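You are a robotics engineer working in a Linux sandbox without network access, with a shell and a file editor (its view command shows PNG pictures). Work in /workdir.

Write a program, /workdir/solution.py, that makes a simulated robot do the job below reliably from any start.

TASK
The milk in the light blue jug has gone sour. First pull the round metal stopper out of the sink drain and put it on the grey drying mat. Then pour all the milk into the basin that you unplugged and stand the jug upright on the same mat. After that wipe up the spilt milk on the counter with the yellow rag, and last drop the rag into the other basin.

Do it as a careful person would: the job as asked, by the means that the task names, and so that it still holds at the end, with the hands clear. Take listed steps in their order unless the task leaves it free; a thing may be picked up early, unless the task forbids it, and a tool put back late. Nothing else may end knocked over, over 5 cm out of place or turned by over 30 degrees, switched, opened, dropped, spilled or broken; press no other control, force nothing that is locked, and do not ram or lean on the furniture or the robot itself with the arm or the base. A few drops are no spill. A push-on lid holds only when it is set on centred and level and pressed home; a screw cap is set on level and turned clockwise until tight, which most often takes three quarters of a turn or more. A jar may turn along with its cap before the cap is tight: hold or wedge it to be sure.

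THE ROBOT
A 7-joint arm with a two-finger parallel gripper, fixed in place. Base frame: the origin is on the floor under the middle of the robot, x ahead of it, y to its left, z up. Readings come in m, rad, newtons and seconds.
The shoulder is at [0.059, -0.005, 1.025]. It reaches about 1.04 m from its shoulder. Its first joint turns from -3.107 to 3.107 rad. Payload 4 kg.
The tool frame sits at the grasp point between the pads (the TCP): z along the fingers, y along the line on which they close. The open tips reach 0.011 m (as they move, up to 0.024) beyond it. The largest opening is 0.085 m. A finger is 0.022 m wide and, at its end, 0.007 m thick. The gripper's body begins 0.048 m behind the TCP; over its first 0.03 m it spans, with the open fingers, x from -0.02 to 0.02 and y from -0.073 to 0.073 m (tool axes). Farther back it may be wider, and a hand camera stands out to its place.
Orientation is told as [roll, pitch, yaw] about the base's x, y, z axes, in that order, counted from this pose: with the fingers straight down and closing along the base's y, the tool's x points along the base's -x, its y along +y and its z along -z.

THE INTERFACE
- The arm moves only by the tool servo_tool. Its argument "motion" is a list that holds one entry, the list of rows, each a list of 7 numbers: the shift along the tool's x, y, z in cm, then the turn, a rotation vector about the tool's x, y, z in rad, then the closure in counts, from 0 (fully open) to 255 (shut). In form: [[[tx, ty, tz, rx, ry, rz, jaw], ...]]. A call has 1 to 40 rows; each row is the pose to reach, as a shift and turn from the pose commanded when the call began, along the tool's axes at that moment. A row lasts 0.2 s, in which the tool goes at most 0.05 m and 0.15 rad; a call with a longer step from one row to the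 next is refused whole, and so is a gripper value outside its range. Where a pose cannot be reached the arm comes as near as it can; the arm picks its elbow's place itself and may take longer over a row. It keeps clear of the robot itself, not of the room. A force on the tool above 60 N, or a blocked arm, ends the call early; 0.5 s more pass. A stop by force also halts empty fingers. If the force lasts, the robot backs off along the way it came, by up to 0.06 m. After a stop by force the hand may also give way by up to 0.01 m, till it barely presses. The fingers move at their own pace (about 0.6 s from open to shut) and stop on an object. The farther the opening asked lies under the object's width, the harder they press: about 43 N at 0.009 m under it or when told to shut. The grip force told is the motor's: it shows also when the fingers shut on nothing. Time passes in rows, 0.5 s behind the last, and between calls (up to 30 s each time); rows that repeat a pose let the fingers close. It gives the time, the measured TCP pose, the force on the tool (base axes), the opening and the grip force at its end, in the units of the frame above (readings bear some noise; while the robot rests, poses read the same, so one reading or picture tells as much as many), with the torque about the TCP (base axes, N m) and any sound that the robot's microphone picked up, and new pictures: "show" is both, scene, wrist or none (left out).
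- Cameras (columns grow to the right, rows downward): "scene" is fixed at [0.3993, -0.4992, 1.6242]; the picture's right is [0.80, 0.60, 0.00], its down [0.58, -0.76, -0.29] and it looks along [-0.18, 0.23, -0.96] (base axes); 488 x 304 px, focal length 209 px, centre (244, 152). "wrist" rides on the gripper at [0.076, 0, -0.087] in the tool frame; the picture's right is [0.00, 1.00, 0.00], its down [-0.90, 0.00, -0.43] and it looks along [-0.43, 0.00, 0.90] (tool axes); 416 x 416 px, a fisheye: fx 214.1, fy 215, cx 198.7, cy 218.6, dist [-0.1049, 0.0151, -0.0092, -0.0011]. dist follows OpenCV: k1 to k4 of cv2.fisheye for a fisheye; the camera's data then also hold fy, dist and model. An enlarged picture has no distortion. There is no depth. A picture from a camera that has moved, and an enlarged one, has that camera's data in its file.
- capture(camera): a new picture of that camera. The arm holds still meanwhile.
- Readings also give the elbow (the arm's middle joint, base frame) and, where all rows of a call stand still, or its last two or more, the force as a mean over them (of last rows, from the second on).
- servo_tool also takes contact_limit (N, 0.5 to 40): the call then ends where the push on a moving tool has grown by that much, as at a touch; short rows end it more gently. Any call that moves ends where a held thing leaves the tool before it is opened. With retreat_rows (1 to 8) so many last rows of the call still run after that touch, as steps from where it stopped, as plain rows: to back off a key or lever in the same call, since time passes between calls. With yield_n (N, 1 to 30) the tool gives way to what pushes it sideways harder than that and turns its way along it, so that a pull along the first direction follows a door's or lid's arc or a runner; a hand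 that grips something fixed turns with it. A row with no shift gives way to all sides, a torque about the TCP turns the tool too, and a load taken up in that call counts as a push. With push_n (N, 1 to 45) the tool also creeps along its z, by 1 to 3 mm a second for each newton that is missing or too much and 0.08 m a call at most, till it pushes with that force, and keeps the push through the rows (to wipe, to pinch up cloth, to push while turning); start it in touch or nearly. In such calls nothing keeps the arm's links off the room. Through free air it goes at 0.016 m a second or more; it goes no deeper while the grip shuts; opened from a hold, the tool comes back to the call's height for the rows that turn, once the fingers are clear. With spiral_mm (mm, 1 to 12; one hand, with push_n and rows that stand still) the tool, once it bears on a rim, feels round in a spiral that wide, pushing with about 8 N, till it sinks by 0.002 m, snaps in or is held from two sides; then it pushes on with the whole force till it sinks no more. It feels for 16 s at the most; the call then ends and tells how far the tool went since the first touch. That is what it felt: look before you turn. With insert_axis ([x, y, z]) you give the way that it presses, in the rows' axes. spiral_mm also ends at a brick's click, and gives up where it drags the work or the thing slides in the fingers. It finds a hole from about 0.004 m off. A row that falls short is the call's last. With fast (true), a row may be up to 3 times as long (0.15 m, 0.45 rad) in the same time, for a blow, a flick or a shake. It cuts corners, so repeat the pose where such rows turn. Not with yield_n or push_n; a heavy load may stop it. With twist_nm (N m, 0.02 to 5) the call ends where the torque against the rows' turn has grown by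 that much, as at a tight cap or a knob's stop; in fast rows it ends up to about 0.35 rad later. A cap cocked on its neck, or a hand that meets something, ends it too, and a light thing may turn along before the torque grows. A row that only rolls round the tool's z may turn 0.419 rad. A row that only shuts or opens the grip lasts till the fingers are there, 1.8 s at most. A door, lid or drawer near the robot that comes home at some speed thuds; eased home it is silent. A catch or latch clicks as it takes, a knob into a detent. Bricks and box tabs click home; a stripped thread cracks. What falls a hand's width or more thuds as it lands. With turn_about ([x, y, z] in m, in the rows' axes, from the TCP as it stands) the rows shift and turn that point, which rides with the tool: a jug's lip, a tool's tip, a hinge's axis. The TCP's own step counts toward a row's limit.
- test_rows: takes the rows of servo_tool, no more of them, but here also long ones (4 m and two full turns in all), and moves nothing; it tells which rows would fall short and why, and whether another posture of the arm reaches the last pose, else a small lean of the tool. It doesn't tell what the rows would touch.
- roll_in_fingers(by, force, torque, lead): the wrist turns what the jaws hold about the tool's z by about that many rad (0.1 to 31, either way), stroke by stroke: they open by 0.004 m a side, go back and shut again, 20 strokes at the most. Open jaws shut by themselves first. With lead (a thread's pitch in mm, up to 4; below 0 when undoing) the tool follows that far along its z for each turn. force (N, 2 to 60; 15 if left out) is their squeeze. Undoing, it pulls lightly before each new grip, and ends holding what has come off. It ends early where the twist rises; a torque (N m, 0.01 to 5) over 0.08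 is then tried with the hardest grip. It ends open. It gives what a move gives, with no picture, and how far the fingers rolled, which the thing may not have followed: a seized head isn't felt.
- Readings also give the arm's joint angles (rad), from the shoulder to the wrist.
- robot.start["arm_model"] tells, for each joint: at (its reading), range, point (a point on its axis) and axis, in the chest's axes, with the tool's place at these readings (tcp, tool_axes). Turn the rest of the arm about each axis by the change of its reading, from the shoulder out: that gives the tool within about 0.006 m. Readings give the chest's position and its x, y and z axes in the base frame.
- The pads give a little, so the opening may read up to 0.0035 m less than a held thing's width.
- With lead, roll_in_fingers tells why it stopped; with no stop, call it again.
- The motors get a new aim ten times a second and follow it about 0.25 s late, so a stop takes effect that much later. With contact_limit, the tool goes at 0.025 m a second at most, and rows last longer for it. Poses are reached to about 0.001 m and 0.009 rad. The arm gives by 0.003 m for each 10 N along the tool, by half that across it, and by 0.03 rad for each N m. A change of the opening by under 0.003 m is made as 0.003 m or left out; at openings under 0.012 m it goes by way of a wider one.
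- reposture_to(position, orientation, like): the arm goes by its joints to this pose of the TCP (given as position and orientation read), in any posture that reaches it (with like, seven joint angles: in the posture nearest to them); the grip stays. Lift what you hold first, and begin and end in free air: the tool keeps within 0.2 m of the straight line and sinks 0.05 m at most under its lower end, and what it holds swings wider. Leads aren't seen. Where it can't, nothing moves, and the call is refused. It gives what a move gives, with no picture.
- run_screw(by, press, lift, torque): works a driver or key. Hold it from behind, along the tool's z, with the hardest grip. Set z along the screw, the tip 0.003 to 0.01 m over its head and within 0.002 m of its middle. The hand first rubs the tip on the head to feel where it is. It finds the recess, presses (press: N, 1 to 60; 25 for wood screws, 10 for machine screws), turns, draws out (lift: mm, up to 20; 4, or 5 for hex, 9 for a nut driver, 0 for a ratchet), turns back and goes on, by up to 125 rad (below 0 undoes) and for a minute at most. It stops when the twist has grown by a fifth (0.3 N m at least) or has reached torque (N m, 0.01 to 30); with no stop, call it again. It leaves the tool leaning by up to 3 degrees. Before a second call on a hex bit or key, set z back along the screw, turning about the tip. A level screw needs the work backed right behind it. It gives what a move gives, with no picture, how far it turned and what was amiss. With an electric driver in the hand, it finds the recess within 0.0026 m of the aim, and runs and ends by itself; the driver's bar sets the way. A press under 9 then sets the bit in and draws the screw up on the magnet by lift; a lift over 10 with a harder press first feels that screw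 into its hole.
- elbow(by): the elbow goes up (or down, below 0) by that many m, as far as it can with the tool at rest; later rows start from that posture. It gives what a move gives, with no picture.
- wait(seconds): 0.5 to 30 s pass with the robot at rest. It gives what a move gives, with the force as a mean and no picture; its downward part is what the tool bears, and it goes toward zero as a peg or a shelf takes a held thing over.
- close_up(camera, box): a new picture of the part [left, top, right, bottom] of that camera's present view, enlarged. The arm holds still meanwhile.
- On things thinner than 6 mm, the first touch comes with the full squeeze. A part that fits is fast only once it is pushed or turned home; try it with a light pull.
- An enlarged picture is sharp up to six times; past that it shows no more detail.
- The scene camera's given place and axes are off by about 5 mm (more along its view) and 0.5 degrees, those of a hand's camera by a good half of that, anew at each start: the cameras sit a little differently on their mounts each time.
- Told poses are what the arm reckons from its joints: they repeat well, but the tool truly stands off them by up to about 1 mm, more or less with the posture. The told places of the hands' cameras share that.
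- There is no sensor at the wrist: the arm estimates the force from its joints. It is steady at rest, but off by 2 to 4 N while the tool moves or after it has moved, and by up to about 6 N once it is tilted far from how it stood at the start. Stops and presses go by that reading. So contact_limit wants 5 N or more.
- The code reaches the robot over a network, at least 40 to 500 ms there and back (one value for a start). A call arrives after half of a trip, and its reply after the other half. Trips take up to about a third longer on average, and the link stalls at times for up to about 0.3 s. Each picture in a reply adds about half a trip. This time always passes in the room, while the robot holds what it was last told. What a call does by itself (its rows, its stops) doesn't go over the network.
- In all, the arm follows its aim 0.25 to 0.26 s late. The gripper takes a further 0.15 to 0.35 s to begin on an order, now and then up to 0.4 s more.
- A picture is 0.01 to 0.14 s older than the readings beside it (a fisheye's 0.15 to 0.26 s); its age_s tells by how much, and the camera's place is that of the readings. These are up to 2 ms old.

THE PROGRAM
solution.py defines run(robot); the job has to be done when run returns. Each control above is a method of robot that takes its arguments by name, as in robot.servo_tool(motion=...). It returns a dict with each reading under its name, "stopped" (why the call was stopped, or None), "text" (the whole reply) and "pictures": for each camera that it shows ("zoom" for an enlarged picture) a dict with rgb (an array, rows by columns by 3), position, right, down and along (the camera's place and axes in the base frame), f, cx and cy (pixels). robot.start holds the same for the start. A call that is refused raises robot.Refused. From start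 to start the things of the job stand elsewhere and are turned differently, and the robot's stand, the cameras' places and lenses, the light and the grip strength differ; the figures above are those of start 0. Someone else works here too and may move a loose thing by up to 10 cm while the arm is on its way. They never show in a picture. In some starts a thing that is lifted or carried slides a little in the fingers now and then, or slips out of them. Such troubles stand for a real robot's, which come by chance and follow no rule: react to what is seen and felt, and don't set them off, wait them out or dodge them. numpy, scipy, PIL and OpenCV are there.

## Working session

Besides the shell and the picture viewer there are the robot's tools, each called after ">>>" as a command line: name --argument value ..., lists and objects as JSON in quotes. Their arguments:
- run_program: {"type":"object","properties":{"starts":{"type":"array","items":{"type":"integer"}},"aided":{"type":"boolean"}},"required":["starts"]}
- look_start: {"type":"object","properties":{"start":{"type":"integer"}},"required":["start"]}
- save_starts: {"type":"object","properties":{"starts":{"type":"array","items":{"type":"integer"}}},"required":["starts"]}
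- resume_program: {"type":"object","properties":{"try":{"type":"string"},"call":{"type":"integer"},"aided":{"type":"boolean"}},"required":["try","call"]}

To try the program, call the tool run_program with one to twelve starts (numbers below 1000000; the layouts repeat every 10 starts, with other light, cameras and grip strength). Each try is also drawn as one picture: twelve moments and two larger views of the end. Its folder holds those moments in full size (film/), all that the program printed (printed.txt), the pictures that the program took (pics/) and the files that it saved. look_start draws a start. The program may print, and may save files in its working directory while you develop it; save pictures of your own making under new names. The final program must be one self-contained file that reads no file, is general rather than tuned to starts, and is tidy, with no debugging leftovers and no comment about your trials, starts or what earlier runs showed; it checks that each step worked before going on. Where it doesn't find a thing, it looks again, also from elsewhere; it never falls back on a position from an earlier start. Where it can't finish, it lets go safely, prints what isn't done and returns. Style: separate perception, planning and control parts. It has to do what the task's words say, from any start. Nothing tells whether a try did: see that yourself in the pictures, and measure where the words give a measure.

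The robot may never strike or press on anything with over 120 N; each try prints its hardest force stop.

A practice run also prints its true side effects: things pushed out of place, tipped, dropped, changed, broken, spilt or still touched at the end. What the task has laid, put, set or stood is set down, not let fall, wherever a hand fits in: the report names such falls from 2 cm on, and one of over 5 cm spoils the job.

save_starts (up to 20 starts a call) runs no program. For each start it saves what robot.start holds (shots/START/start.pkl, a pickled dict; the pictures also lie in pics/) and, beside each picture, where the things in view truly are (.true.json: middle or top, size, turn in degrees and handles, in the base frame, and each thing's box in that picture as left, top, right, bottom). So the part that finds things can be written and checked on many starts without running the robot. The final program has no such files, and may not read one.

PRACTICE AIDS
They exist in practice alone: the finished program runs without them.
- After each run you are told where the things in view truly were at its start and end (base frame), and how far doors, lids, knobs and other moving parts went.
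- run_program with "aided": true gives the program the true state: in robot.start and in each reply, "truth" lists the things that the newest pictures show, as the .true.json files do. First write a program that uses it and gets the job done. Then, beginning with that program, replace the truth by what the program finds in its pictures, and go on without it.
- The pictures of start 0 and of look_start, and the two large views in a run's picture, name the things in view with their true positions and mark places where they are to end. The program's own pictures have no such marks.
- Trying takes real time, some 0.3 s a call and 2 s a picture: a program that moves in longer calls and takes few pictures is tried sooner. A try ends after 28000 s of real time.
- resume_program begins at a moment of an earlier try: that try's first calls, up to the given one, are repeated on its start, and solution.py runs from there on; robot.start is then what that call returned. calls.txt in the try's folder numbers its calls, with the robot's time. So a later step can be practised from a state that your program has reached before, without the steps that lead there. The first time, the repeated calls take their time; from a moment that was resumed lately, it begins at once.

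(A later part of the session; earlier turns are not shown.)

>>> run_program --starts '[30,31,32,33,34,35,36,37,38,39]' --aided true

```text
start 30: the program ran to its end; ended at 148 s after 84 calls; force stops 0; side effects: none; picture: runs/017_start30/film.png
truly, at the start (base frame, m): sink stopper middle [0.38, -0.493, 0.742], turned -45.0 degrees; drying mat middle [0.763, -0.092, 0.917], turned -46.0 degrees; milk jug middle [0.502, 0.153, 0.975], turned 9.0 degrees; washing-up sink middle [0.38, -0.493, 0.811], turned -45.0 degrees; yellow rag middle [0.176, -0.566, 0.915], its own corners [[0.098, -0.528, 0.884], [0.207, -0.639, 0.881], [0.253, -0.602, 0.896], [0.145, -0.49, 0.894]], 47% lying open; disposer sink middle [0.101, -0.772, 0.824], turned -45.0 degrees
truly, at the end (base frame, m): sink stopper middle [0.507, -0.15, 0.935], turned -15.0 degrees; drying mat middle [0.763, -0.092, 0.917], turned -46.0 degrees; milk jug middle [0.502, 0.153, 0.975], turned 9.0 degrees; washing-up sink middle [0.38, -0.493, 0.811], turned -45.0 degrees; yellow rag middle [0.176, -0.566, 0.915], its own corners [[0.098, -0.528, 0.884], [0.207, -0.639, 0.881], [0.253, -0.602, 0.896], [0.145, -0.49, 0.894]], 47% lying open; disposer sink middle [0.101, -0.772, 0.824], turned -45.0 degrees; loofah scrubber middle [0.259, -0.646, 0.938]
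truly, parts that move: faucet lever turns from 0 (shut) to 28 (open) degrees: -0 at the start, -0 to -0 on the way, -0 at the end; faucet spout turns from -45 (shut) to 45 (open) degrees: 33 at the start, 33 to 33 on the way, 33 at the end; range front right burner dial turns from 0 (shut) to 240 (open) degrees: 0 at the start, 0 to 0 on the way, 0 at the end; range back right burner dial turns from 0 (shut) to 240 (open) degrees: 0 at the start, 0 to 0 on the way, 0 at the end; faucet mixer turns from -40 (shut) to 40 (open) degrees: 30 at the start, 30 to 30 on the way, 30 at the end; disposer plate turns from 0 (shut) to 360 (open) degrees: 0 at the start, 0 to 0 on the way, 0 at the end
Setback: stopped in row 18: the held thing left the tool; the commanded pose is now the measured one
Setback: the stopper is no longer under the hand
Setback: the stopper is no longer under the hand
Setback: the stopper is no longer under the hand
Setback: the stopper is no longer under the hand
Not done: put the stopper on the mat; pour the milk away and stand the jug on the mat; wipe up the spilt milk; drop the rag into the other basin.

start 31: the program ran to its end; ended at 430 s after 195 calls; force stops 0; side effects: orange rag on the floor; picture: runs/017_start31/film.png
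truly, at the start (base frame, m): sink stopper middle [0.617, 0.12, 0.742], turned 0.0 degrees; drying mat middle [0.646, 0.615, 0.917], turned -1.0 degrees; milk jug middle [0.239, 0.554, 0.975], turned 0.0 degrees; washing-up sink middle [0.617, 0.12, 0.811], turned 0.0 degrees; yellow rag middle [0.524, -0.076, 0.915], its own corners [[0.443, -0.104, 0.884], [0.598, -0.106, 0.881], [0.604, -0.047, 0.896], [0.448, -0.044, 0.894]], 47% lying open; disposer sink middle [0.617, -0.275, 0.824], turned 0.0 degrees
truly, at the end (base frame, m): sink stopper middle [0.475, 0.455, 0.935], turned 8.0 degrees; drying mat middle [0.646, 0.615, 0.917], turned -1.0 degrees; milk jug middle [0.622, 0.441, 0.979], turned -89.0 degrees; washing-up sink middle [0.617, 0.12, 0.811], turned 0.0 degrees; yellow rag middle [-0.21, 0.358, 0.017], its own corners [[-0.132, 0.331, 0.01], [-0.272, 0.362, 0.01], [-0.253, 0.408, 0.015], [-0.212, 0.275, 0.01]], 50% lying open; disposer sink middle [0.617, -0.275, 0.824], turned 0.0 degrees
truly, parts that move: faucet lever turns from 0 (shut) to 28 (open) degrees: -0 at the start, -0 to -0 on the way, -0 at the end; faucet spout turns from -45 (shut) to 45 (open) degrees: 33 at the start, 33 to 33 on the way, 33 at the end; faucet mixer turns from -40 (shut) to 40 (open) degrees: 30 at the start, 30 to 30 on the way, 30 at the end; disposer plate turns from 0 (shut) to 360 (open) degrees: 0 at the start, 0 to 0 on the way, 0 at the end; narrow drawer slides from 0 (shut) to 420 (open) mm: 0 at the start, 0 to 0 on the way, 0 at the end; oven door turns from 0 (shut) to 88 (open) degrees: 0 at the start, 0 to 0 on the way, 0 at the end
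Setback: the arm fell short of a pose
Setback: the arm fell short of a pose
Setback: the arm fell short of a pose
Setback: the arm fell short of a pose
Setback: the arm fell short of a pose
Not done: wipe up the spilt milk; drop the rag into the other basin.

start 32: the program ran to its end; ended at 432 s after 223 calls; force stops 0; side effects: none; picture: runs/017_start32/film.png
truly, at the start (base frame, m): sink stopper middle [0.451, -0.493, 0.742], turned -45.0 degrees; drying mat middle [0.867, -0.059, 0.917], turned -46.0 degrees; milk jug middle [0.549, 0.107, 0.975], turned -52.0 degrees; washing-up sink middle [0.451, -0.493, 0.811], turned -45.0 degrees; yellow rag middle [0.246, -0.566, 0.915], its own corners [[0.169, -0.528, 0.884], [0.278, -0.639, 0.881], [0.324, -0.602, 0.896], [0.215, -0.49, 0.894]], 47% lying open; disposer sink middle [0.171, -0.772, 0.824], turned -45.0 degrees
truly, at the end (base frame, m): sink stopper middle [0.644, -0.059, 0.935], turned -21.0 degrees; drying mat middle [0.867, -0.059, 0.917], turned -46.0 degrees; milk jug middle [0.73, -0.164, 0.979], turned -134.0 degrees; washing-up sink middle [0.451, -0.493, 0.811], turned -45.0 degrees; yellow rag middle [0.166, -0.659, 0.759], its own corners [[0.136, -0.728, 0.748], [0.225, -0.643, 0.749], [0.177, -0.609, 0.748], [0.137, -0.638, 0.747]], 47% lying open; disposer sink middle [0.171, -0.772, 0.824], turned -45.0 degrees; loofah scrubber middle [0.33, -0.646, 0.938]
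truly, parts that move: range front right burner dial turns from 0 (shut) to 240 (open) degrees: 0 at the start, 0 to 0 on the way, 0 at the end; faucet spout turns from -45 (shut) to 45 (open) degrees: 33 at the start, 33 to 33 on the way, 33 at the end; faucet lever turns from 0 (shut) to 28 (open) degrees: -0 at the start, -0 to -0 on the way, -0 at the end; faucet mixer turns from -40 (shut) to 40 (open) degrees: 30 at the start, 30 to 30 on the way, 30 at the end; disposer plate turns from 0 (shut) to 360 (open) degrees: 0 at the start, 0 to 0 on the way, 0 at the end; narrow drawer slides from 0 (shut) to 420 (open) mm: 0 at the start, 0 to 0 on the way, 0 at the end; hand soap pump slides from 0 (shut) to 13 (open) mm: -0 at the start, -0 to -0 on the way, -0 at the end
All steps are done.

start 33: the program ran to its end; ended at 459 s after 213 calls; force stops 0; side effects: none; picture: runs/017_start33/film.png
truly, at the start (base frame, m): sink stopper middle [0.717, 0.02, 0.742], turned 0.0 degrees; drying mat middle [0.705, 0.581, 0.917], turned -1.0 degrees; milk jug middle [0.312, 0.562, 0.975], turned 1.0 degrees; washing-up sink middle [0.717, 0.02, 0.811], turned 0.0 degrees; yellow rag middle [0.624, -0.176, 0.915], its own corners [[0.543, -0.204, 0.884], [0.698, -0.206, 0.881], [0.704, -0.147, 0.896], [0.548, -0.144, 0.894]], 47% lying open; disposer sink middle [0.717, -0.375, 0.824], turned 0.0 degrees
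truly, at the end (base frame, m): sink stopper middle [0.536, 0.423, 0.935], turned 18.0 degrees; drying mat middle [0.705, 0.581, 0.917], turned -1.0 degrees; milk jug middle [0.678, 0.413, 0.979], turned -89.0 degrees; washing-up sink middle [0.717, 0.02, 0.811], turned 0.0 degrees; yellow rag middle [0.629, -0.295, 0.757], its own corners [[0.703, -0.342, 0.745], [0.664, -0.23, 0.748], [0.591, -0.262, 0.748], [0.6, -0.322, 0.749]], 50% lying open; disposer sink middle [0.717, -0.375, 0.824], turned 0.0 degrees; loofah scrubber middle [0.74, -0.174, 0.938]
truly, parts that move: faucet spout turns from -45 (shut) to 45 (open) degrees: 33 at the start, 33 to 33 on the way, 33 at the end; faucet lever turns from 0 (shut) to 28 (open) degrees: -0 at the start, -0 to -0 on the way, -0 at the end; faucet mixer turns from -40 (shut) to 40 (open) degrees: 30 at the start, 30 to 30 on the way, 30 at the end; disposer plate turns from 0 (shut) to 360 (open) degrees: 0 at the start, 0 to 0 on the way, 0 at the end; narrow drawer slides from 0 (shut) to 420 (open) mm: 0 at the start, 0 to 0 on the way, 0 at the end; hand soap pump slides from 0 (shut) to 13 (open) mm: -0 at the start, -0 to -0 on the way, -0 at the end
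All steps are done.

start 34: the program ran to its end; ended at 461 s after 193 calls; force stops 0; side effects: none; picture: runs/017_start34/film.png
truly, at the start (base frame, m): sink stopper middle [0.451, -0.422, 0.742], turned -45.0 degrees; drying mat middle [0.858, -0.129, 0.917], turned -46.0 degrees; milk jug middle [0.52, 0.197, 0.975], turned 170.0 degrees; washing-up sink middle [0.451, -0.422, 0.811], turned -45.0 degrees; yellow rag middle [0.246, -0.495, 0.915], its own corners [[0.169, -0.457, 0.884], [0.278, -0.569, 0.881], [0.324, -0.531, 0.896], [0.215, -0.419, 0.894]], 47% lying open; disposer sink middle [0.171, -0.701, 0.824], turned -45.0 degrees
truly, at the end (base frame, m): sink stopper middle [0.626, -0.124, 0.935], turned -22.0 degrees; drying mat middle [0.858, -0.129, 0.917], turned -46.0 degrees; milk jug middle [0.719, -0.23, 0.979], turned -146.0 degrees; washing-up sink middle [0.451, -0.422, 0.811], turned -45.0 degrees; yellow rag middle [0.172, -0.587, 0.758], its own corners [[0.177, -0.664, 0.75], [0.247, -0.585, 0.748], [0.167, -0.545, 0.748], [0.129, -0.566, 0.752]], 48% lying open; disposer sink middle [0.171, -0.701, 0.824], turned -45.0 degrees; loofah scrubber middle [0.33, -0.575, 0.938]
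truly, parts that move: faucet lever turns from 0 (shut) to 28 (open) degrees: -0 at the start, -0 to -0 on the way, -0 at the end; faucet spout turns from -45 (shut) to 45 (open) degrees: 33 at the start, 33 to 33 on the way, 33 at the end; faucet mixer turns from -40 (shut) to 40 (open) degrees: 30 at the start, 30 to 30 on the way, 30 at the end; disposer plate turns from 0 (shut) to 360 (open) degrees: 0 at the start, 0 to 0 on the way, 0 at the end; narrow drawer slides from 0 (shut) to 420 (open) mm: 0 at the start, 0 to 0 on the way, 0 at the end
All steps are done.

start 35: the program ran to its end; ended at 392 s after 188 calls; force stops 0; side effects: none; picture: runs/017_start35/film.png
truly, at the start (base frame, m): sink stopper middle [0.617, 0.22, 0.742], turned 0.0 degrees; drying mat middle [0.699, 0.715, 0.917], turned -1.0 degrees; milk jug middle [0.224, 0.686, 0.975], turned -141.0 degrees; washing-up sink middle [0.617, 0.22, 0.811], turned 0.0 degrees; yellow rag middle [0.524, 0.024, 0.915], its own corners [[0.443, -0.004, 0.884], [0.598, -0.006, 0.881], [0.604, 0.053, 0.896], [0.448, 0.056, 0.894]], 47% lying open; disposer sink middle [0.617, -0.175, 0.824], turned 0.0 degrees; loofah scrubber middle [0.64, 0.026, 0.938]; faucet lever middle [0.833, 0.025, 1.063], turned to -0.0 degrees (shut 0.0, open 28.0)
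truly, at the end (base frame, m): sink stopper middle [0.535, 0.551, 0.935], turned -1.0 degrees; drying mat middle [0.699, 0.715, 0.917], turned -1.0 degrees; milk jug middle [0.68, 0.543, 0.979], turned -89.0 degrees; washing-up sink middle [0.617, 0.22, 0.811], turned 0.0 degrees; yellow rag middle [0.026, 0.749, 0.926], its own corners [[0.003, 0.71, 0.92], [0.085, 0.708, 0.92], [0.099, 0.795, 0.918], [0.0, 0.809, 0.918]], 56% lying open; disposer sink middle [0.617, -0.175, 0.824], turned 0.0 degrees
truly, parts that move: faucet lever turns from 0 (shut) to 28 (open) degrees: -0 at the start, -0 to -0 on the way, -0 at the end; faucet spout turns from -45 (shut) to 45 (open) degrees: 33 at the start, 33 to 33 on the way, 33 at the end; faucet mixer turns from -40 (shut) to 40 (open) degrees: 30 at the start, 30 to 30 on the way, 30 at the end; hand soap pump slides from 0 (shut) to 13 (open) mm: -0 at the start, -0 to -0 on the way, -0 at the end; first sink cabinet door turns from 0 (shut) to 90 (open) degrees: 0 at the start, 0 to 0 on the way, 0 at the end; narrow drawer slides from 0 (shut) to 420 (open) mm: 0 at the start, 0 to 0 on the way, 0 at the end; disposer plate turns from 0 (shut) to 360 (open) degrees: 0 at the start, 0 to 0 on the way, 0 at the end
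Setback: the arm fell short of a pose
Setback: the arm fell short of a pose
Setback: the arm fell short of a pose
Setback: the arm fell short of a pose
Setback: the arm fell short of a pose
Not done: wipe up the spilt milk; drop the rag into the other basin.

start 36: the program ran to its end; ended at 665 s after 287 calls; force stops 0; side effects: none; picture: runs/017_start36/film.png
truly, at the start (base frame, m): sink stopper middle [0.38, -0.422, 0.742], turned -45.0 degrees; drying mat middle [0.762, -0.104, 0.917], turned -46.0 degrees; milk jug middle [0.405, 0.192, 0.975], turned 47.0 degrees; washing-up sink middle [0.38, -0.422, 0.811], turned -45.0 degrees; yellow rag middle [0.176, -0.495, 0.915], its own corners [[0.098, -0.457, 0.884], [0.207, -0.569, 0.881], [0.253, -0.531, 0.896], [0.145, -0.419, 0.894]], 47% lying open; disposer sink middle [0.101, -0.701, 0.824], turned -45.0 degrees
truly, at the end (base frame, m): sink stopper middle [0.531, -0.096, 0.935], turned -17.0 degrees; drying mat middle [0.762, -0.104, 0.917], turned -46.0 degrees; milk jug middle [0.624, -0.208, 0.979], turned -144.0 degrees; washing-up sink middle [0.38, -0.422, 0.811], turned -45.0 degrees; yellow rag middle [0.099, -0.581, 0.76], its own corners [[0.092, -0.645, 0.748], [0.146, -0.585, 0.748], [0.091, -0.52, 0.748], [0.046, -0.582, 0.75]], 42% lying open; disposer sink middle [0.101, -0.701, 0.824], turned -45.0 degrees; loofah scrubber middle [0.259, -0.576, 0.938]; faucet lever middle [0.395, -0.712, 1.063], turned to -0.0 degrees (shut 0.0, open 28.0)
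truly, parts that move: faucet lever turns from 0 (shut) to 28 (open) degrees: -0 at the start, -0 to -0 on the way, -0 at the end; faucet spout turns from -45 (shut) to 45 (open) degrees: 33 at the start, 33 to 33 on the way, 33 at the end; faucet mixer turns from -40 (shut) to 40 (open) degrees: 30 at the start, 30 to 30 on the way, 30 at the end; range front right burner dial turns from 0 (shut) to 240 (open) degrees: 0 at the start, 0 to 0 on the way, 0 at the end; disposer plate turns from 0 (shut) to 360 (open) degrees: 0 at the start, 0 to 0 on the way, 0 at the end; narrow drawer slides from 0 (shut) to 420 (open) mm: 0 at the start, 0 to 0 on the way, 0 at the end
Setback: milk still shows on the counter
All steps are done.

start 37: the program ran to its end; ended at 436 s after 215 calls; force stops 0; side effects: none; picture: runs/017_start37/film.png
truly, at the start (base frame, m): sink stopper middle [0.617, -0.08, 0.742], turned 0.0 degrees; drying mat middle [0.605, 0.498, 0.917], turned -1.0 degrees; milk jug middle [0.225, 0.475, 0.975], turned -71.0 degrees; washing-up sink middle [0.617, -0.08, 0.811], turned 0.0 degrees; yellow rag middle [0.524, -0.276, 0.915], its own corners [[0.443, -0.304, 0.884], [0.598, -0.306, 0.881], [0.604, -0.247, 0.896], [0.448, -0.244, 0.894]], 47% lying open; disposer sink middle [0.617, -0.475, 0.824], turned 0.0 degrees
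truly, at the end (base frame, m): sink stopper middle [0.433, 0.34, 0.935], turned 9.0 degrees; drying mat middle [0.605, 0.498, 0.917], turned -1.0 degrees; milk jug middle [0.576, 0.331, 0.979], turned -100.0 degrees; washing-up sink middle [0.617, -0.08, 0.811], turned 0.0 degrees; yellow rag middle [0.531, -0.277, 0.928], its own corners [[0.526, -0.301, 0.87], [0.592, -0.296, 0.915], [0.543, -0.261, 0.931], [0.502, -0.248, 0.925]], 31% lying open; disposer sink middle [0.617, -0.475, 0.824], turned 0.0 degrees; loofah scrubber middle [0.64, -0.274, 0.938]
truly, parts that move: faucet lever turns from 0 (shut) to 28 (open) degrees: -0 at the start, -0 to -0 on the way, -0 at the end; faucet spout turns from -45 (shut) to 45 (open) degrees: 33 at the start, 33 to 33 on the way, 33 at the end; faucet mixer turns from -40 (shut) to 40 (open) degrees: 30 at the start, 30 to 30 on the way, 30 at the end; first sink cabinet door turns from 0 (shut) to 90 (open) degrees: 0 at the start, 0 to 0 on the way, 0 at the end; disposer plate turns from 0 (shut) to 360 (open) degrees: 0 at the start, 0 to 0 on the way, 0 at the end; narrow drawer slides from 0 (shut) to 420 (open) mm: 0 at the start, 0 to 0 on the way, 0 at the end; oven door turns from 0 (shut) to 88 (open) degrees: 0 at the start, 0 to 0 on the way, 0 at the end
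Setback: stopped in row 18: the held thing left the tool; the commanded pose is now the measured one
Setback: the arm fell short of a pose
Setback: the arm fell short of a pose
Setback: the arm fell short of a pose
Setback: the arm fell short of a pose
Setback: the arm fell short of a pose
Not done: wipe up the spilt milk; drop the rag into the other basin.

start 38: the program ran to its end; ended at 424 s after 218 calls; force stops 0; side effects: none; picture: runs/017_start38/film.png
truly, at the start (base frame, m): sink stopper middle [0.617, 0.12, 0.742], turned 0.0 degrees; drying mat middle [0.605, 0.663, 0.917], turned -1.0 degrees; milk jug middle [0.276, 0.624, 0.975], turned 112.0 degrees; washing-up sink middle [0.617, 0.12, 0.811], turned 0.0 degrees; yellow rag middle [0.524, -0.076, 0.915], its own corners [[0.443, -0.104, 0.884], [0.598, -0.106, 0.881], [0.604, -0.047, 0.896], [0.448, -0.044, 0.894]], 47% lying open; disposer sink middle [0.617, -0.275, 0.824], turned 0.0 degrees
truly, at the end (base frame, m): sink stopper middle [0.443, 0.5, 0.935], turned 6.0 degrees; drying mat middle [0.605, 0.663, 0.917], turned -1.0 degrees; milk jug middle [0.586, 0.491, 0.979], turned -89.0 degrees; washing-up sink middle [0.617, 0.12, 0.811], turned 0.0 degrees; yellow rag middle [0.529, -0.196, 0.758], its own corners [[0.59, -0.228, 0.753], [0.568, -0.147, 0.749], [0.484, -0.163, 0.75], [0.484, -0.214, 0.749]], 45% lying open; disposer sink middle [0.617, -0.275, 0.824], turned 0.0 degrees; loofah scrubber middle [0.64, -0.074, 0.938]; faucet lever middle [0.833, -0.075, 1.063], turned to -0.0 degrees (shut 0.0, open 28.0); faucet spout middle [0.824, -0.085, 1.008], turned to 33.0 degrees (shut -45.0, open 45.0)
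truly, parts that move: faucet lever turns from 0 (shut) to 28 (open) degrees: -0 at the start, -0 to -0 on the way, -0 at the end; faucet spout turns from -45 (shut) to 45 (open) degrees: 33 at the start, 33 to 33 on the way, 33 at the end; faucet mixer turns from -40 (shut) to 40 (open) degrees: 30 at the start, 30 to 30 on the way, 30 at the end; disposer plate turns from 0 (shut) to 360 (open) degrees: 0 at the start, 0 to 0 on the way, 0 at the end; narrow drawer slides from 0 (shut) to 420 (open) mm: 0 at the start, 0 to 0 on the way, 0 at the end
Setback: the arm fell short of a pose
Setback: the arm fell short of a pose
Setback: the arm fell short of a pose
Setback: the arm fell short of a pose
Setback: the arm fell short of a pose
All steps are done.

start 39: the program ran to its end; ended at 811 s after 327 calls; force stops 0; side effects: orange rag is still touched; picture: runs/017_start39/film.png
truly, at the start (base frame, m): sink stopper middle [0.567, -0.13, 0.742], turned 0.0 degrees; drying mat middle [0.555, 0.436, 0.917], turned -1.0 degrees; milk jug middle [0.215, 0.422, 0.975], turned 90.0 degrees; washing-up sink middle [0.567, -0.13, 0.811], turned 0.0 degrees; yellow rag middle [0.474, -0.326, 0.915], its own corners [[0.393, -0.354, 0.884], [0.548, -0.356, 0.881], [0.554, -0.297, 0.896], [0.398, -0.294, 0.894]], 47% lying open; disposer sink middle [0.567, -0.525, 0.824], turned 0.0 degrees
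truly, at the end (base frame, m): sink stopper middle [0.456, 0.271, 0.935], turned 35.0 degrees; drying mat middle [0.555, 0.436, 0.917], turned -1.0 degrees; milk jug middle [0.598, 0.259, 0.979], turned -99.0 degrees; washing-up sink middle [0.567, -0.13, 0.811], turned 0.0 degrees; yellow rag middle [0.017, 0.207, 0.73], its own corners [[0.015, 0.22, 0.66], [-0.037, 0.218, 0.694], [-0.04, 0.197, 0.754], [-0.002, 0.168, 0.743]], 29% lying open; disposer sink middle [0.567, -0.525, 0.824], turned 0.0 degrees; glass candle middle [0.11, 0.63, 0.993], turned 0.0 degrees; narrow drawer middle [0.065, 0.483, 0.765], slid to 0.0 (shut 0.0, open 0.42)
truly, parts that move: faucet lever turns from 0 (shut) to 28 (open) degrees: -0 at the start, -0 to -0 on the way, -0 at the end; faucet spout turns from -45 (shut) to 45 (open) degrees: 33 at the start, 33 to 33 on the way, 33 at the end; faucet mixer turns from -40 (shut) to 40 (open) degrees: 30 at the start, 30 to 30 on the way, 30 at the end; range front right burner dial turns from 0 (shut) to 240 (open) degrees: 0 at the start, 0 to 0 on the way, 0 at the end; disposer plate turns from 0 (shut) to 360 (open) degrees: 0 at the start, 0 to 0 on the way, 0 at the end; narrow drawer slides from 0 (shut) to 420 (open) mm: 0 at the start, 0 to 0 on the way, 0 at the end
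Setback: the arm fell short of a pose
Setback: stopped in row 32: the arm was blocked (hand on something outside); the commanded pose is now the measured one
Setback: stopped in row 32: the arm was blocked; the commanded pose is now the measured one
Setback: stopped in row 40: the arm was blocked; the commanded pose is now the measured one
Setback: stopped in row 32: the arm was blocked; the commanded pose is now the measured one
Setback: stopped in row 32: the arm was blocked; the commanded pose is now the measured one
Not done: wipe up the spilt milk; drop the rag into the other basin.
```

```bash
cd /workdir && for s in 31 38; do echo "== $s"; awk '/# locate_spills/{f=1} f' runs/017_start$s/log.txt | grep -v "^   look" | sed -E 's/ F \[[^]]*\]//' | cut -c1-200 | awk '/# take_rag/{f=1} f' | head -42; done
```

```text
== 31
# take_rag t 287.5
    mv  [0.451, -0.124, 1.22] w 0.0851 q [-0.21, 0.18, 0.13, 1.1, -0.02, 1.76, 0.02] 
    mv  [0.4612, -0.1271, 1.0887] w 0.0851 q [-0.21, 0.17, 0.12, 1.55, -0.03, 1.3, 0.03] 
    mv  [0.4811, -0.0092, 1.0882] w 0.0851 q [-0.04, 0.16, -0.01, 1.55, 0.0, 1.29, 0.0] 
  find_rag (array([ 0.525 , -0.077 ,  0.9146]), 141) true [0.524, -0.076, 0.915]
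    mv  [0.5247, -0.0772, 1.0346] w 0.0851 q [0.01, 0.4, 0.27, 1.4, -0.1, 1.36, -1.32] 
    mv  [0.5253, -0.0761, 0.9744] w 0.0851 q [0.0, 0.45, 0.26, 1.53, -0.13, 1.18, -1.3] 
    mv {'contact_limit': 8} [0.5258, -0.077, 0.9423] w 0.0851 q [0.0, 0.48, 0.26, 1.59, -0.14, 1.09, -1.29] stopped in row 9: the force on the tool changed by as much as was aske
    grip 255 {'rows': 8, 'push_n': 8} [0.5262, -0.0773, 0.9551] w 0.008 g 41.1 
    mv  [0.5257, -0.0767, 0.9808] w 0.008 q [0.01, 0.44, 0.27, 1.52, -0.12, 1.2, -1.31] 
    mv  [0.5251, -0.0776, 1.0352] w 0.008 q [0.01, 0.4, 0.28, 1.4, -0.11, 1.36, -1.32] 
    mv  [0.5252, -0.0764, 1.1148] w 0.008 q [-0.12, 0.16, 0.06, 1.51, -0.02, 1.18, 0.02] 
# wipe_up t 327.7
    mv  [0.1908, 0.3888, 1.217] w 0.008 q [0.85, 0.22, -0.55, 1.09, 0.13, 1.76, -0.11] 
    mv  [0.2479, 0.5505, 1.1343] w 0.008 q [0.91, 0.38, -0.52, 1.25, 0.26, 1.13, -0.18] 
    mv  [0.0892, 0.6198, 0.9699] w 0.008 q [1.25, 0.67, -0.52, 1.26, 0.4, 1.03, -0.27] 
    mv {'contact_limit': 6} [0.0888, 0.6193, 0.9472] w 0.008 q [1.24, 0.69, -0.53, 1.31, 0.44, 0.97, -0.31] stopped in row 8: the force on the tool changed by as much as was aske
    mv {'push_n': 5} [0.0325, 0.6553, 0.9469] w 0.008 q [1.4, 0.78, -0.47, 1.13, 0.42, 1.07, -0.35] 
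    mv  [0.1932, 0.3888, 1.2186] w 0.008 q [0.93, 0.21, -0.43, 1.09, 0.1, 1.76, -0.07] 
    mv  [0.2454, 0.5512, 1.1348] w 0.008 q [0.98, 0.36, -0.41, 1.25, 0.2, 1.12, -0.13] 
  find_spills []
    mv  [0.1356, 0.6637, 0.9701] w 0.008 q [1.26, 0.77, -0.41, 1.05, 0.32, 1.11, -0.12] 
    mv {'contact_limit': 6} [0.1348, 0.6627, 0.9514] w 0.008 q [1.26, 0.78, -0.41, 1.1, 0.33, 1.05, -0.13] stopped in row 7: the force on the tool changed by as much as was aske
    mv {'push_n': 5} [0.1285, 0.5721, 0.9482] w 0.008 q [1.17, 0.58, -0.43, 1.48, 0.28, 0.88, -0.13] 
    mv  [0.2484, 0.5506, 1.1308] w 0.008 q [0.98, 0.36, -0.39, 1.26, 0.19, 1.12, -0.12] 
  find_spills []
  film 95.4
    mv  [0.0334, 0.6579, 0.9699] w 0.008 q [1.43, 0.74, -0.4, 1.1, 0.35, 1.09, -0.3] 
    mv {'contact_limit': 6} [0.0335, 0.6579, 0.9516] w 0.008 q [1.43, 0.76, -0.39, 1.14, 0.36, 1.04, -0.31] stopped in row 8: the force on the tool changed by as much as was aske
    mv {'push_n': 5} [0.1402, 0.5825, 0.9489] w 0.008 q [1.15, 0.6, -0.44, 1.45, 0.3, 0.88, -0.12] 
    mv  [0.2459, 0.5514, 1.1298] w 0.008 q [0.99, 0.37, -0.4, 1.25, 0.2, 1.13, -0.13] 
  find_spills []
  film 0.0
# wipe_up t 395.6
    mv  [0.032, 0.41, 1.2183] w 0.008 q [1.17, 0.24, -0.68, 1.08, 0.18, 1.76, -0.15] 
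    mv  [0.0318, 0.4483, 1.1348] w 0.008 q [1.1, 0.22, -0.68, 1.41, 0.16, 1.35, -0.13] 
    mv  [-0.1391, 0.4369, 0.9696] w 0.008 q [1.39, 0.44, -0.84, 1.77, 0.48, 0.86, -0.43] 
    mv {'contact_limit': 6} [-0.1385, 0.4358, 0.929] w 0.008 q [1.44, 0.48, -0.78, 1.84, 0.56, 0.75, -0.5] 
    mv {'push_n': 5} [-0.1641, 0.42, 0.9127] w 0.008 q [1.55, 0.49, -0.73, 1.88, 0.58, 0.7, -0.59] 
    mv  [-0.1367, 0.3665, 1.21] w 0.008 q [1.34, 0.68, -1.85, 1.1, 0.87, 2.02, -0.71] the arm fell short of a pose
>>> Setback: the arm fell short of a pose
# get_clear t 420.1
== 38
# take_rag t 298.4
    mv  [0.45, -0.1236, 1.2235] w 0.0853 q [-0.44, 0.2, -0.18, 1.07, 0.04, 1.78, -0.03] 
    mv  [0.4596, -0.1262, 1.0884] w 0.0853 q [-0.45, 0.17, -0.17, 1.54, 0.04, 1.3, -0.04] 
    mv  [0.4786, -0.008, 1.0884] w 0.0853 q [-0.32, 0.18, -0.36, 1.54, 0.07, 1.31, -0.06] 
  find_rag (array([ 0.5228, -0.0748,  0.9145]), 126) true [0.524, -0.076, 0.915]
    mv  [0.5227, -0.074, 1.0356] w 0.0853 q [-0.21, 0.4, -0.08, 1.39, 0.03, 1.35, -1.44] 
    mv  [0.5226, -0.0751, 0.974] w 0.0853 q [-0.21, 0.44, -0.07, 1.53, 0.03, 1.17, -1.44] 
    mv {'contact_limit': 8} [0.5235, -0.075, 0.9425] w 0.0853 q [-0.2, 0.48, -0.06, 1.58, 0.03, 1.08, -1.44] stopped in row 9: the force on the tool changed by as much as was aske
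    grip 255 {'rows': 8, 'push_n': 8} [0.5235, -0.0747, 0.9555] w 0.0082 g 27.4 
    mv  [0.523, -0.0745, 0.9812] w 0.0082 q [-0.2, 0.44, -0.06, 1.52, 0.02, 1.19, -1.43] 
    mv  [0.5233, -0.074, 1.0343] w 0.0082 q [-0.2, 0.4, -0.05, 1.4, 0.02, 1.35, -1.42] 
    mv  [0.5225, -0.0748, 1.115] w 0.0082 q [-0.38, 0.17, -0.26, 1.5, 0.06, 1.18, -0.04] 
# wipe_up t 335.6
    mv  [0.1892, 0.3909, 1.2196] w 0.0082 q [0.7, 0.27, -0.82, 1.07, 0.22, 1.78, -0.18] 
    mv  [0.2427, 0.5533, 1.135] w 0.0082 q [0.78, 0.44, -0.78, 1.23, 0.41, 1.17, -0.27] 
    mv  [0.0849, 0.6215, 0.9682] w 0.0082 q [1.16, 0.73, -0.74, 1.26, 0.59, 1.08, -0.39] 
    mv {'contact_limit': 6} [0.0836, 0.6219, 0.9496] w 0.0082 q [1.16, 0.74, -0.72, 1.3, 0.6, 1.03, -0.41] stopped in row 6: the force on the tool changed by as much as was aske
    mv {'push_n': 5} [0.0293, 0.6562, 0.9492] w 0.0082 q [1.34, 0.8, -0.63, 1.13, 0.56, 1.1, -0.42] 
    mv  [0.1879, 0.3891, 1.2193] w 0.0082 q [0.77, 0.25, -0.7, 1.08, 0.18, 1.78, -0.15] 
    mv  [0.2416, 0.5547, 1.1345] w 0.0082 q [0.85, 0.4, -0.65, 1.24, 0.34, 1.14, -0.22] 
  find_spills []
    mv  [0.1285, 0.6627, 0.9697] w 0.0082 q [1.18, 0.81, -0.63, 1.05, 0.51, 1.15, -0.23] 
    mv {'contact_limit': 6} [0.1285, 0.6633, 0.949] w 0.0082 q [1.18, 0.82, -0.62, 1.09, 0.52, 1.09, -0.23] stopped in row 7: the force on the tool changed by as much as was aske
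    mv {'push_n': 5} [0.1226, 0.574, 0.9479] w 0.0082 q [1.08, 0.62, -0.61, 1.46, 0.44, 0.92, -0.25] 
    mv  [0.2442, 0.5541, 1.1325] w 0.0082 q [0.88, 0.39, -0.59, 1.25, 0.3, 1.13, -0.19] 
  find_spills []
  film 86.3
    mv  [0.0306, 0.6588, 0.9701] w 0.0082 q [1.37, 0.77, -0.57, 1.1, 0.5, 1.12, -0.39] 
    mv {'contact_limit': 6} [0.0295, 0.6579, 0.9491] w 0.0082 q [1.36, 0.78, -0.56, 1.14, 0.5, 1.06, -0.4] stopped in row 8: the force on the tool changed by as much as was aske
    mv {'push_n': 5} [0.136, 0.5866, 0.9477] w 0.0082 q [1.09, 0.64, -0.58, 1.43, 0.42, 0.92, -0.21] 
    mv  [0.2426, 0.5567, 1.1297] w 0.0082 q [0.9, 0.4, -0.56, 1.23, 0.29, 1.14, -0.18] 
  find_spills []
  film 1.3
# drop_rag t 400.1
    mv  [0.435, -0.1602, 1.2197] w 0.0075 q [-0.29, 0.18, 0.16, 1.1, -0.03, 1.76, 0.03] 
    mv  [0.5177, -0.1938, 1.0891] w 0.0075 q [-0.41, 0.24, 0.11, 1.49, -0.19, 1.14, 0.56] 
    mv  [0.5169, -0.1937, 0.8698] w 0.0075 q [-0.52, 0.49, -0.02, 1.91, -0.3, 0.48, 0.75] 
    grip 110  [0.5174, -0.1942, 0.8697] w 0.0479 g 0.1 
    mv  [0.5171, -0.1933, 1.0703] w 0.0479 q [-0.46, 0.25, 0.05, 1.54, -0.19, 1.08, 0.58] 
# rag_is_in_basin t 415.1
    mv  [0.4303, -0.2229, 0.9856] w 0.0479 q [-0.41, 0.24, 0.17, 1.8, -0.05, 0.94, 0.05] 
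    mv  [0.4775, -0.1124, 0.9849] w 0.0479 q [-0.23, 0.24, 0.05, 1.8, -0.01, 0.93, 0.01] 
```

```bash
cd /workdir && for s in 38 35 37 39; do echo "== $s"; grep -n -B4 ">>> Setback" runs/017_start$s/log.txt | sed -E 's/ F \[[^]]*\]//' | cut -c1-190 | head -24; grep -E "find_spills|^# (wipe_up|locate_sp)" runs/017_start$s/log.txt | cut -c1-250 | head -12; done
```

```text
== 38
68-    grip 255  [0.2457, 0.6311, 1.0222] w 0.0085 g 34.4 
69-    mv  [0.2768, 0.5736, 1.0226] w 0.0085 q [0.9, 0.98, -0.82, 0.56, 0.39, 1.78, 1.72] 
70-    grip 150  [0.2772, 0.5736, 1.0225] w 0.0347 g 0.1 
71-    mv  [0.2734, 0.5726, 1.0704] w 0.0347 q [1.06, 1.02, -0.37, 0.18, 0.05, 2.06, 1.83] the arm fell short of a pose
72:>>> Setback: the arm fell short of a pose
--
74-    grip 150  [0.2736, 0.5724, 1.0701] w 0.0347 g 0.1 
75-    mv  [0.2744, 0.5717, 1.0727] w 0.0347 q [1.06, 1.0, -0.37, 0.21, 0.06, 2.05, 1.84] the arm fell short of a pose
76-# locate_jug t 134.8
77-    mv  [0.2734, 0.5703, 1.0772] w 0.0347 q [1.06, 1.0, -0.37, 0.18, 0.06, 2.07, 1.83] the arm fell short of a pose
78:>>> Setback: the arm fell short of a pose
--
80-    grip 150  [0.2735, 0.5702, 1.0775] w 0.0347 g 0.1 
81-    mv  [0.2744, 0.5694, 1.08] w 0.0347 q [1.05, 1.0, -0.37, 0.18, 0.05, 2.07, 1.84] the arm fell short of a pose
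82-# locate_jug t 137.3
83-    mv  [0.2734, 0.5687, 1.084] w 0.0347 q [1.05, 0.98, -0.37, 0.21, 0.05, 2.05, 1.83] the arm fell short of a pose
84:>>> Setback: the arm fell short of a pose
--
86-    grip 150  [0.2735, 0.5688, 1.084] w 0.0347 g 0.1 
87-    mv  [0.2737, 0.5674, 1.0859] w 0.0347 q [1.05, 0.98, -0.37, 0.22, 0.05, 2.05, 1.83] the arm fell short of a pose
88-# locate_jug t 139.9
89-    mv  [0.2734, 0.5666, 1.0904] w 0.0347 q [1.05, 0.97, -0.37, 0.21, 0.05, 2.06, 1.83] the arm fell short of a pose
90:>>> Setback: the arm fell short of a pose
--
  find_spills [(array([0.084, 0.621, 0.914]), 64.8), (array([0.238, 0.62 , 0.914]), 10.3), (array([0.227, 0.72 , 0.914]), 6.3)]
# locate_spills t 244.0
  find_spills [(array([0.084, 0.621, 0.914]), 64.5), (array([-0.138,  0.416,  0.914]), 13.9)]
  find_spills [(array([0.084, 0.621, 0.914]), 63.9)]
# wipe_up t 335.6
  find_spills []
  find_spills []
  find_spills []
== 35
167-    mv  [0.0871, 0.7192, 0.9707] w 0.0076 q [1.37, 0.93, -0.5, 0.75, 0.44, 1.26, -0.18] 
168-    mv {'contact_limit': 6} [0.0875, 0.7185, 0.9509] w 0.0076 q [1.36, 0.93, -0.49, 0.81, 0.44, 1.21, -0.21] stopped in row 7: the force on the tool changed by as much as was aske
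169-    mv {'push_n': 5} [0.0299, 0.7547, 0.9502] w 0.0076 q [1.53, 1.06, -0.42, 0.5, 0.41, 1.36, -0.2] 
170-    mv  [0.0292, 0.7539, 1.0217] w 0.0076 q [1.62, 1.16, -0.39, 0.02, 0.41, 1.7, -0.08] the arm fell short of a pose
171:>>> Setback: the arm fell short of a pose
172-# get_clear t 339.1
173-    mv  [0.0295, 0.7437, 1.0494] w 0.0076 q [1.62, 1.11, -0.35, 0.04, 0.38, 1.72, -0.08] the arm fell short of a pose
174-# wipe_up t 340.6
175-    mv  [0.0299, 0.7419, 1.0579] w 0.0076 q [1.61, 1.1, -0.35, 0.04, 0.37, 1.73, -0.09] the arm fell short of a pose
176:>>> Setback: the arm fell short of a pose
177-# get_clear t 341.9
178-    mv  [0.0295, 0.7344, 1.0766] w 0.0076 q [1.62, 1.06, -0.32, 0.04, 0.35, 1.75, -0.08] the arm fell short of a pose
179-# wipe_up t 343.2
180-    mv  [0.0288, 0.7335, 1.0817] w 0.0076 q [1.62, 1.07, -0.32, 0.02, 0.35, 1.76, -0.08] the arm fell short of a pose
181:>>> Setback: the arm fell short of a pose
--
189-    mv  [0.0875, 0.7181, 0.9698] w 0.0076 q [1.38, 0.92, -0.47, 0.75, 0.41, 1.27, -0.18] 
190-    mv {'contact_limit': 6} [0.0873, 0.7183, 0.9519] w 0.0076 q [1.36, 0.94, -0.5, 0.79, 0.44, 1.22, -0.19] stopped in row 7: the force on the tool changed by as much as was aske
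191-    mv {'push_n': 5} [0.0302, 0.7542, 0.9497] w 0.0076 q [1.53, 1.06, -0.41, 0.49, 0.41, 1.37, -0.19] 
192-    mv  [0.0302, 0.7527, 1.0238] w 0.0076 q [1.61, 1.15, -0.39, 0.03, 0.41, 1.7, -0.09] the arm fell short of a pose
193:>>> Setback: the arm fell short of a pose
194-# get_clear t 379.6
195-    mv  [0.0299, 0.7428, 1.0524] w 0.0076 q [1.61, 1.1, -0.35, 0.04, 0.37, 1.73, -0.08] the arm fell short of a pose
196-# wipe_up t 381.2
  find_spills [(array([0.087, 0.718, 0.914]), 68.9), (array([-0.172,  0.508,  0.914]), 31.2), (array([ 0.164, -0.715,  0.914]), 7.3)]
# locate_spills t 216.1
  find_spills [(array([0.088, 0.718, 0.914]), 69.6), (array([-0.172,  0.503,  0.914]), 59.6)]
  find_spills [(array([0.088, 0.718, 0.914]), 68.8)]
# wipe_up t 312.9
# wipe_up t 340.6
# wipe_up t 343.2
# wipe_up t 345.8
# wipe_up t 381.2
== 37
44-    grip 255  [0.6147, -0.0829, 0.7733] w 0.0216 g 34.5 
45-    mv  [0.6147, -0.083, 0.8034] w 0.0216 q [-0.22, 0.71, -0.1, 1.78, 0.17, 0.35, -0.15] 
46-# put_stopper_on_mat t 87.1
47-    mv  [0.4366, 0.3301, 1.0162] w 0.0 q [0.51, 0.33, -0.4, 1.64, 0.35, 0.96, -0.7] stopped in row 18: the held thing left the tool; the commanded pose is
48:>>> Setback: stopped in row 18: the held thing left the tool; the commanded pose is now the measured one
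--
208-   look 44
209-    mv  [-0.1285, 0.2503, 0.9681] w 0.0081 q [1.36, 0.61, -1.33, 1.82, 0.5, 1.4, -0.63] 
210-    mv {'contact_limit': 6} [-0.1285, 0.2507, 0.9292] w 0.0081 q [1.4, 0.66, -1.26, 1.89, 0.56, 1.29, -0.66] 
211-    mv {'push_n': 5} [-0.1618, 0.2411, 0.9042] w 0.0081 q [1.55, 0.68, -1.16, 1.89, 0.56, 1.22, -0.74] the arm fell short of a pose
212:>>> Setback: the arm fell short of a pose
213-# get_clear t 378.4
214-    mv  [-0.1713, 0.2547, 1.1089] w 0.0081 q [1.48, 0.58, -1.45, 1.39, 0.44, 1.83, -0.66] 
215-# wipe_up t 381.1
216-    mv  [-0.2044, 0.2914, 1.1917] w 0.0081 q [1.54, 0.65, -1.77, 1.16, 0.74, 2.0, -0.7] the arm fell short of a pose
217:>>> Setback: the arm fell short of a pose
218-# get_clear t 383.7
219-# wipe_up t 383.7
220-    mv  [-0.2043, 0.2913, 1.1914] w 0.0081 q [1.54, 0.65, -1.77, 1.16, 0.74, 2.0, -0.7] the arm fell short of a pose
221:>>> Setback: the arm fell short of a pose
222-# get_clear t 384.6
223-# wipe_up t 384.6
224-    mv  [-0.2043, 0.2913, 1.1915] w 0.0081 q [1.54, 0.65, -1.77, 1.16, 0.74, 2.0, -0.7] the arm fell short of a pose
225:>>> Setback: the arm fell short of a pose
  find_spills [(array([0.092, 0.438, 0.914]), 34.5), (array([0.238, 0.483, 0.914]), 20.5), (array([0.118, 0.637, 0.914]), 4.9)]
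# locate_spills t 206.6
  find_spills [(array([0.087, 0.419, 0.914]), 70.3), (array([-0.235,  0.245,  0.914]), 15.1), (array([ 0.508, -0.688,  0.914]), 13.2)]
  find_spills [(array([0.088, 0.419, 0.914]), 70.4), (array([-0.129,  0.251,  0.914]), 12.1)]
# wipe_up t 294.5
  find_spills []
  find_spills []
  find_spills []
# wipe_up t 359.0
# wipe_up t 381.1
# wipe_up t 383.7
# wipe_up t 384.6
== 39
90-  jugfit [0.2152 0.4142 0.9158] yaw -81.8 tilt 0.0 q 1.00 err [2.8 0.4 0.8] yaw 0.2 truetilt 0
91-  full True
92-# take_jug t 155.3
93-    mv  [0.1774, 0.335, 1.1349] w 0.0248 q [0.12, 0.15, -1.9, 1.93, 0.96, 1.46, -1.75] the arm fell short of a pose
94:>>> Setback: the arm fell short of a pose
--
209-  find_spills [(array([0.061, 0.231, 0.915]), 1.1)]
210-    mv  [-0.0028, 0.2153, 0.9706] w 0.0084 q [1.22, -0.06, -0.57, 2.18, -0.05, 1.07, -0.14] 
211-    mv {'contact_limit': 6} [-0.0014, 0.2154, 0.9291] w 0.0084 q [1.23, 0.03, -0.6, 2.27, 0.01, 0.9, -0.2] 
212-    mv {'push_n': 5} [0.0816, 0.2343, 0.9017] w 0.0084 q [1.23, 0.22, -0.32, 2.19, 0.1, 0.95, 0.03] stopped in row 32: the arm was blocked (hand on something outside); th
213:>>> Setback: stopped in row 32: the arm was blocked (hand on something outside); the commanded pose is now the measured one
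--
238-  find_spills [(array([0.068, 0.24 , 0.915]), 4.0)]
239-    mv  [-0.0037, 0.2176, 0.9702] w 0.008 q [1.29, -0.01, -0.52, 2.14, -0.03, 1.11, -0.18] 
240-    mv {'contact_limit': 6} [-0.0023, 0.2178, 0.9299] w 0.008 q [1.31, 0.06, -0.54, 2.24, 0.02, 0.94, -0.22] 
241-    mv {'push_n': 5} [0.0843, 0.2335, 0.9126] w 0.0084 q [1.12, 0.26, -0.46, 2.12, 0.14, 1.06, -0.04] stopped in row 32: the arm was blocked; the commanded pose is now the 
242:>>> Setback: stopped in row 32: the arm was blocked; the commanded pose is now the measured one
--
267-  find_spills [(array([0.117, 0.278, 0.915]), 5.5), (array([0.068, 0.241, 0.915]), 4.3)]
268-    mv  [-0.0058, 0.2181, 0.9691] w 0.008 q [1.34, 0.02, -0.48, 2.13, -0.02, 1.12, -0.22] 
269-    mv {'contact_limit': 6} [-0.006, 0.2193, 0.9301] w 0.008 q [1.35, 0.09, -0.5, 2.21, 0.02, 0.96, -0.25] 
270-    mv {'push_n': 5} [0.0971, 0.2323, 0.8976] w 0.0084 q [1.12, 0.26, -0.42, 2.17, 0.16, 0.97, -0.02] stopped in row 40: the arm was blocked; the commanded pose is now the 
271:>>> Setback: stopped in row 40: the arm was blocked; the commanded pose is now the measured one
--
  find_spills [(array([0.779, 0.291, 0.915]), 31.8), (array([0.192, 0.394, 0.915]), 6.0)]
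# locate_spills t 239.4
  find_spills [(array([0.035, 0.368, 0.915]), 67.5), (array([ 0.425, -0.739,  0.915]), 24.4), (array([ 0.346, -0.099,  0.915]), 12.1)]
  find_spills [(array([0.036, 0.368, 0.915]), 64.7)]
# wipe_up t 330.8
  find_spills []
  find_spills [(array([0.059, 0.229, 0.915]), 1.0)]
  find_spills [(array([0.061, 0.231, 0.915]), 1.1)]
# wipe_up t 421.6
  find_spills [(array([0.067, 0.239, 0.915]), 3.4)]
  find_spills [(array([0.067, 0.238, 0.915]), 3.3)]
  find_spills [(array([0.068, 0.24 , 0.915]), 4.0)]
```

```bash
cd /workdir && awk '/# stopper_is_on_mat/{f=1} f' runs/017_start30/log.txt | cut -c1-210 | head -48; echo; awk '/# take_stopper/{f=1} f' runs/017_start37/log.txt | cut -c1-210 | head -22; grep -n "servo" runs/017_start37/calls.txt | sed -n 14,22p | cut -c1-200
```

```text
# stopper_is_on_mat t 60.6
    mv  [0.284, -0.3446, 1.2208] F [0.1, 1.0, -0.7] w 0.0853 q [-0.68, 0.19, 0.43, 1.1, -0.09, 1.77, 0.08] 
    mv  [0.3223, -0.4028, 0.9732] F [0.1, 0.0, 1.4] w 0.0853 q [-0.7, 0.28, 0.38, 1.85, -0.18, 0.71, 0.18] 
   look 10
  find_stopper [ 0.3775 -0.494   0.7467]
  stopper False [ 0.3775 -0.494   0.7467] true [0.38, -0.493, 0.742]
# take_stopper t 76.8
    mv  [0.3761, -0.4914, 0.8607] F [0.2, -0.1, -0.1] w 0.0483 q [-0.82, 0.65, 0.28, 1.66, -0.34, 0.56, 0.29] 
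   look 11
  find_stopper [ 0.3785 -0.496   0.7467]
    mv  [0.3763, -0.4935, 0.7995] F [0.3, -0.1, -0.2] w 0.0481 q [-0.87, 0.75, 0.22, 1.7, -0.38, 0.42, 0.33] 
    mv {'contact_limit': 8} [0.3769, -0.4926, 0.7699] F [1.1, 0.1, 1.3] w 0.0483 q [-0.87, 0.81, 0.2, 1.7, -0.39, 0.36, 0.34] 
    grip 255  [0.377, -0.4926, 0.7699] F [0.7, 0.1, 1.7] w 0.0213 g 28.9 
    mv  [0.3763, -0.4923, 0.7997] F [0.1, -0.3, -0.2] w 0.0213 q [-0.86, 0.75, 0.23, 1.69, -0.38, 0.43, 0.32] 
# put_stopper_on_mat t 88.0
    mv  [0.5286, -0.0865, 1.0037] F [0.1, -0.8, 0.3] w 0.0 q [-0.02, 0.24, 0.13, 1.78, 0.08, 0.83, -0.35] stopped in row 18: the held thing left the tool; the commanded pose is
>>> Setback: stopped in row 18: the held thing left the tool; the commanded pose is now the measured one
# get_clear t 92.2
    grip 110  [0.5284, -0.0864, 1.0034] F [0.3, -0.8, 0.3] w 0.0489 g 0.1 
    mv  [0.5122, -0.0782, 1.1104] F [-0.9, -0.1, -1.2] w 0.0489 q [0.0, 0.13, 0.12, 1.56, 0.09, 1.15, -0.34] 
# stopper_is_on_mat t 95.4
    mv  [0.2804, -0.345, 1.22] F [0.0, 0.1, 0.0] w 0.0489 q [-0.64, 0.19, 0.5, 1.11, -0.11, 1.77, 0.1] 
    mv  [0.3198, -0.4052, 0.9742] F [0.2, 1.0, 0.4] w 0.0489 q [-0.65, 0.28, 0.44, 1.86, -0.21, 0.71, 0.2] 
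   look 12
  find_stopper [ 0.3955 -0.504   0.7467]
  stopper False [ 0.3955 -0.504   0.7467] true [0.507, -0.15, 0.935]
# take_stopper t 102.6
    mv  [0.3941, -0.5012, 0.8593] F [-0.2, -0.4, -0.1] w 0.0489 q [-0.78, 0.69, 0.32, 1.59, -0.38, 0.6, 0.3] 
   look 13
  find_stopper None
>>> Setback: the stopper is no longer under the hand
# get_clear t 106.3
    grip 110  [0.3937, -0.5009, 0.8595] F [-0.1, -0.1, -0.4] w 0.0489 g 0.1 
    mv  [0.3843, -0.4861, 1.1099] F [-0.1, 0.0, -0.6] w 0.0489 q [-0.73, 0.44, 0.44, 1.17, -0.22, 1.26, 0.14] 
# stopper_is_on_mat t 110.6
    mv  [0.3312, -0.4084, 0.9697] F [-0.6, 1.1, 0.3] w 0.0489 q [-0.67, 0.29, 0.4, 1.87, -0.22, 0.66, 0.21] 
   look 14
  find_stopper [ 0.3755 -0.487   0.7467]
  stopper False [ 0.3755 -0.487   0.7467] true [0.507, -0.15, 0.935]
# take_stopper t 114.0
    mv  [0.373, -0.484, 0.8603] F [0.5, 0.6, 0.5] w 0.0489 q [-0.79, 0.64, 0.31, 1.69, -0.36, 0.55, 0.3] 
   look 15
  find_stopper None
>>> Setback: the stopper is no longer under the hand
# get_clear t 117.5
    grip 110  [0.3731, -0.4835, 0.8603] F [1.0, 0.4, 0.1] w 0.0489 g 0.0 
    mv  [0.3637, -0.4697, 1.1098] F [-0.8, -0.5, -0.2] w 0.0489 q [-0.72, 0.37, 0.44, 1.27, -0.19, 1.22, 0.14] 
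# stopper_is_on_mat t 121.8

# take_stopper t 77.0
    mv  [0.6099, -0.0806, 0.8635] F [-1.0, 0.3, 0.9] w 0.0484 q [-0.24, 0.6, -0.13, 1.74, 0.16, 0.5, -0.13] 
   look 11
  find_stopper [ 0.6193 -0.0831  0.7501]
    mv  [0.6161, -0.0823, 0.8039] F [-0.7, -0.2, -0.5] w 0.0484 q [-0.22, 0.71, -0.1, 1.77, 0.18, 0.36, -0.15] 
    mv {'contact_limit': 8} [0.6149, -0.0828, 0.7732] F [-0.9, -1.6, -0.1] w 0.0481 q [-0.2, 0.77, -0.08, 1.79, 0.18, 0.27, -0.16] 
    grip 255  [0.6147, -0.0829, 0.7733] F [-0.9, -1.1, 0.4] w 0.0216 g 34.5 
    mv  [0.6147, -0.083, 0.8034] F [-1.4, -0.3, -1.9] w 0.0216 q [-0.22, 0.71, -0.1, 1.78, 0.17, 0.35, -0.15] 
# put_stopper_on_mat t 87.1
    mv  [0.4366, 0.3301, 1.0162] F [-1.3, -0.1, -0.7] w 0.0 q [0.51, 0.33, -0.4, 1.64, 0.35, 0.96, -0.7] stopped in row 18: the held thing left the tool; the commanded pose is
>>> Setback: stopped in row 18: the held thing left the tool; the commanded pose is now the measured one
# get_clear t 91.3
    grip 110  [0.4366, 0.33, 1.0161] F [-1.1, -0.2, -0.7] w 0.0484 g 0.1 
    mv  [0.4186, 0.3244, 1.1105] F [-0.4, -0.5, -0.4] w 0.0484 q [0.5, 0.23, -0.43, 1.46, 0.28, 1.22, -0.63] 
# stopper_is_on_mat t 94.2
    mv  [0.4655, -0.06, 1.219] F [-0.6, -0.3, 0.0] w 0.0484 q [-0.21, 0.19, -0.08, 1.1, 0.01, 1.76, -0.01] 
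    mv  [0.5186, -0.069, 0.9775] F [0.3, -0.9, 0.2] w 0.0484 q [-0.21, 0.26, -0.07, 1.82, 0.04, 0.79, -0.03] 
   look 12
  find_stopper None
  find_stopper None
  find_stopper None
    mv  [0.5215, -0.0663, 0.9763] F [-0.2, 0.1, -0.6] w 0.0484 q [-0.21, 0.27, -0.08, 1.83, 0.03, 0.78, -0.03] 
33:33 61.5 s servo_tool
34:34 73.6 s servo_tool
35:35 75.9 s servo_tool
38:38 79.6 s servo_tool
41:41 81.8 s servo_tool
42:42 83.7 s servo_tool
43:43 85.3 s servo_tool
44:44 87.1 s servo_tool
45:45 91.3 s servo_tool
```

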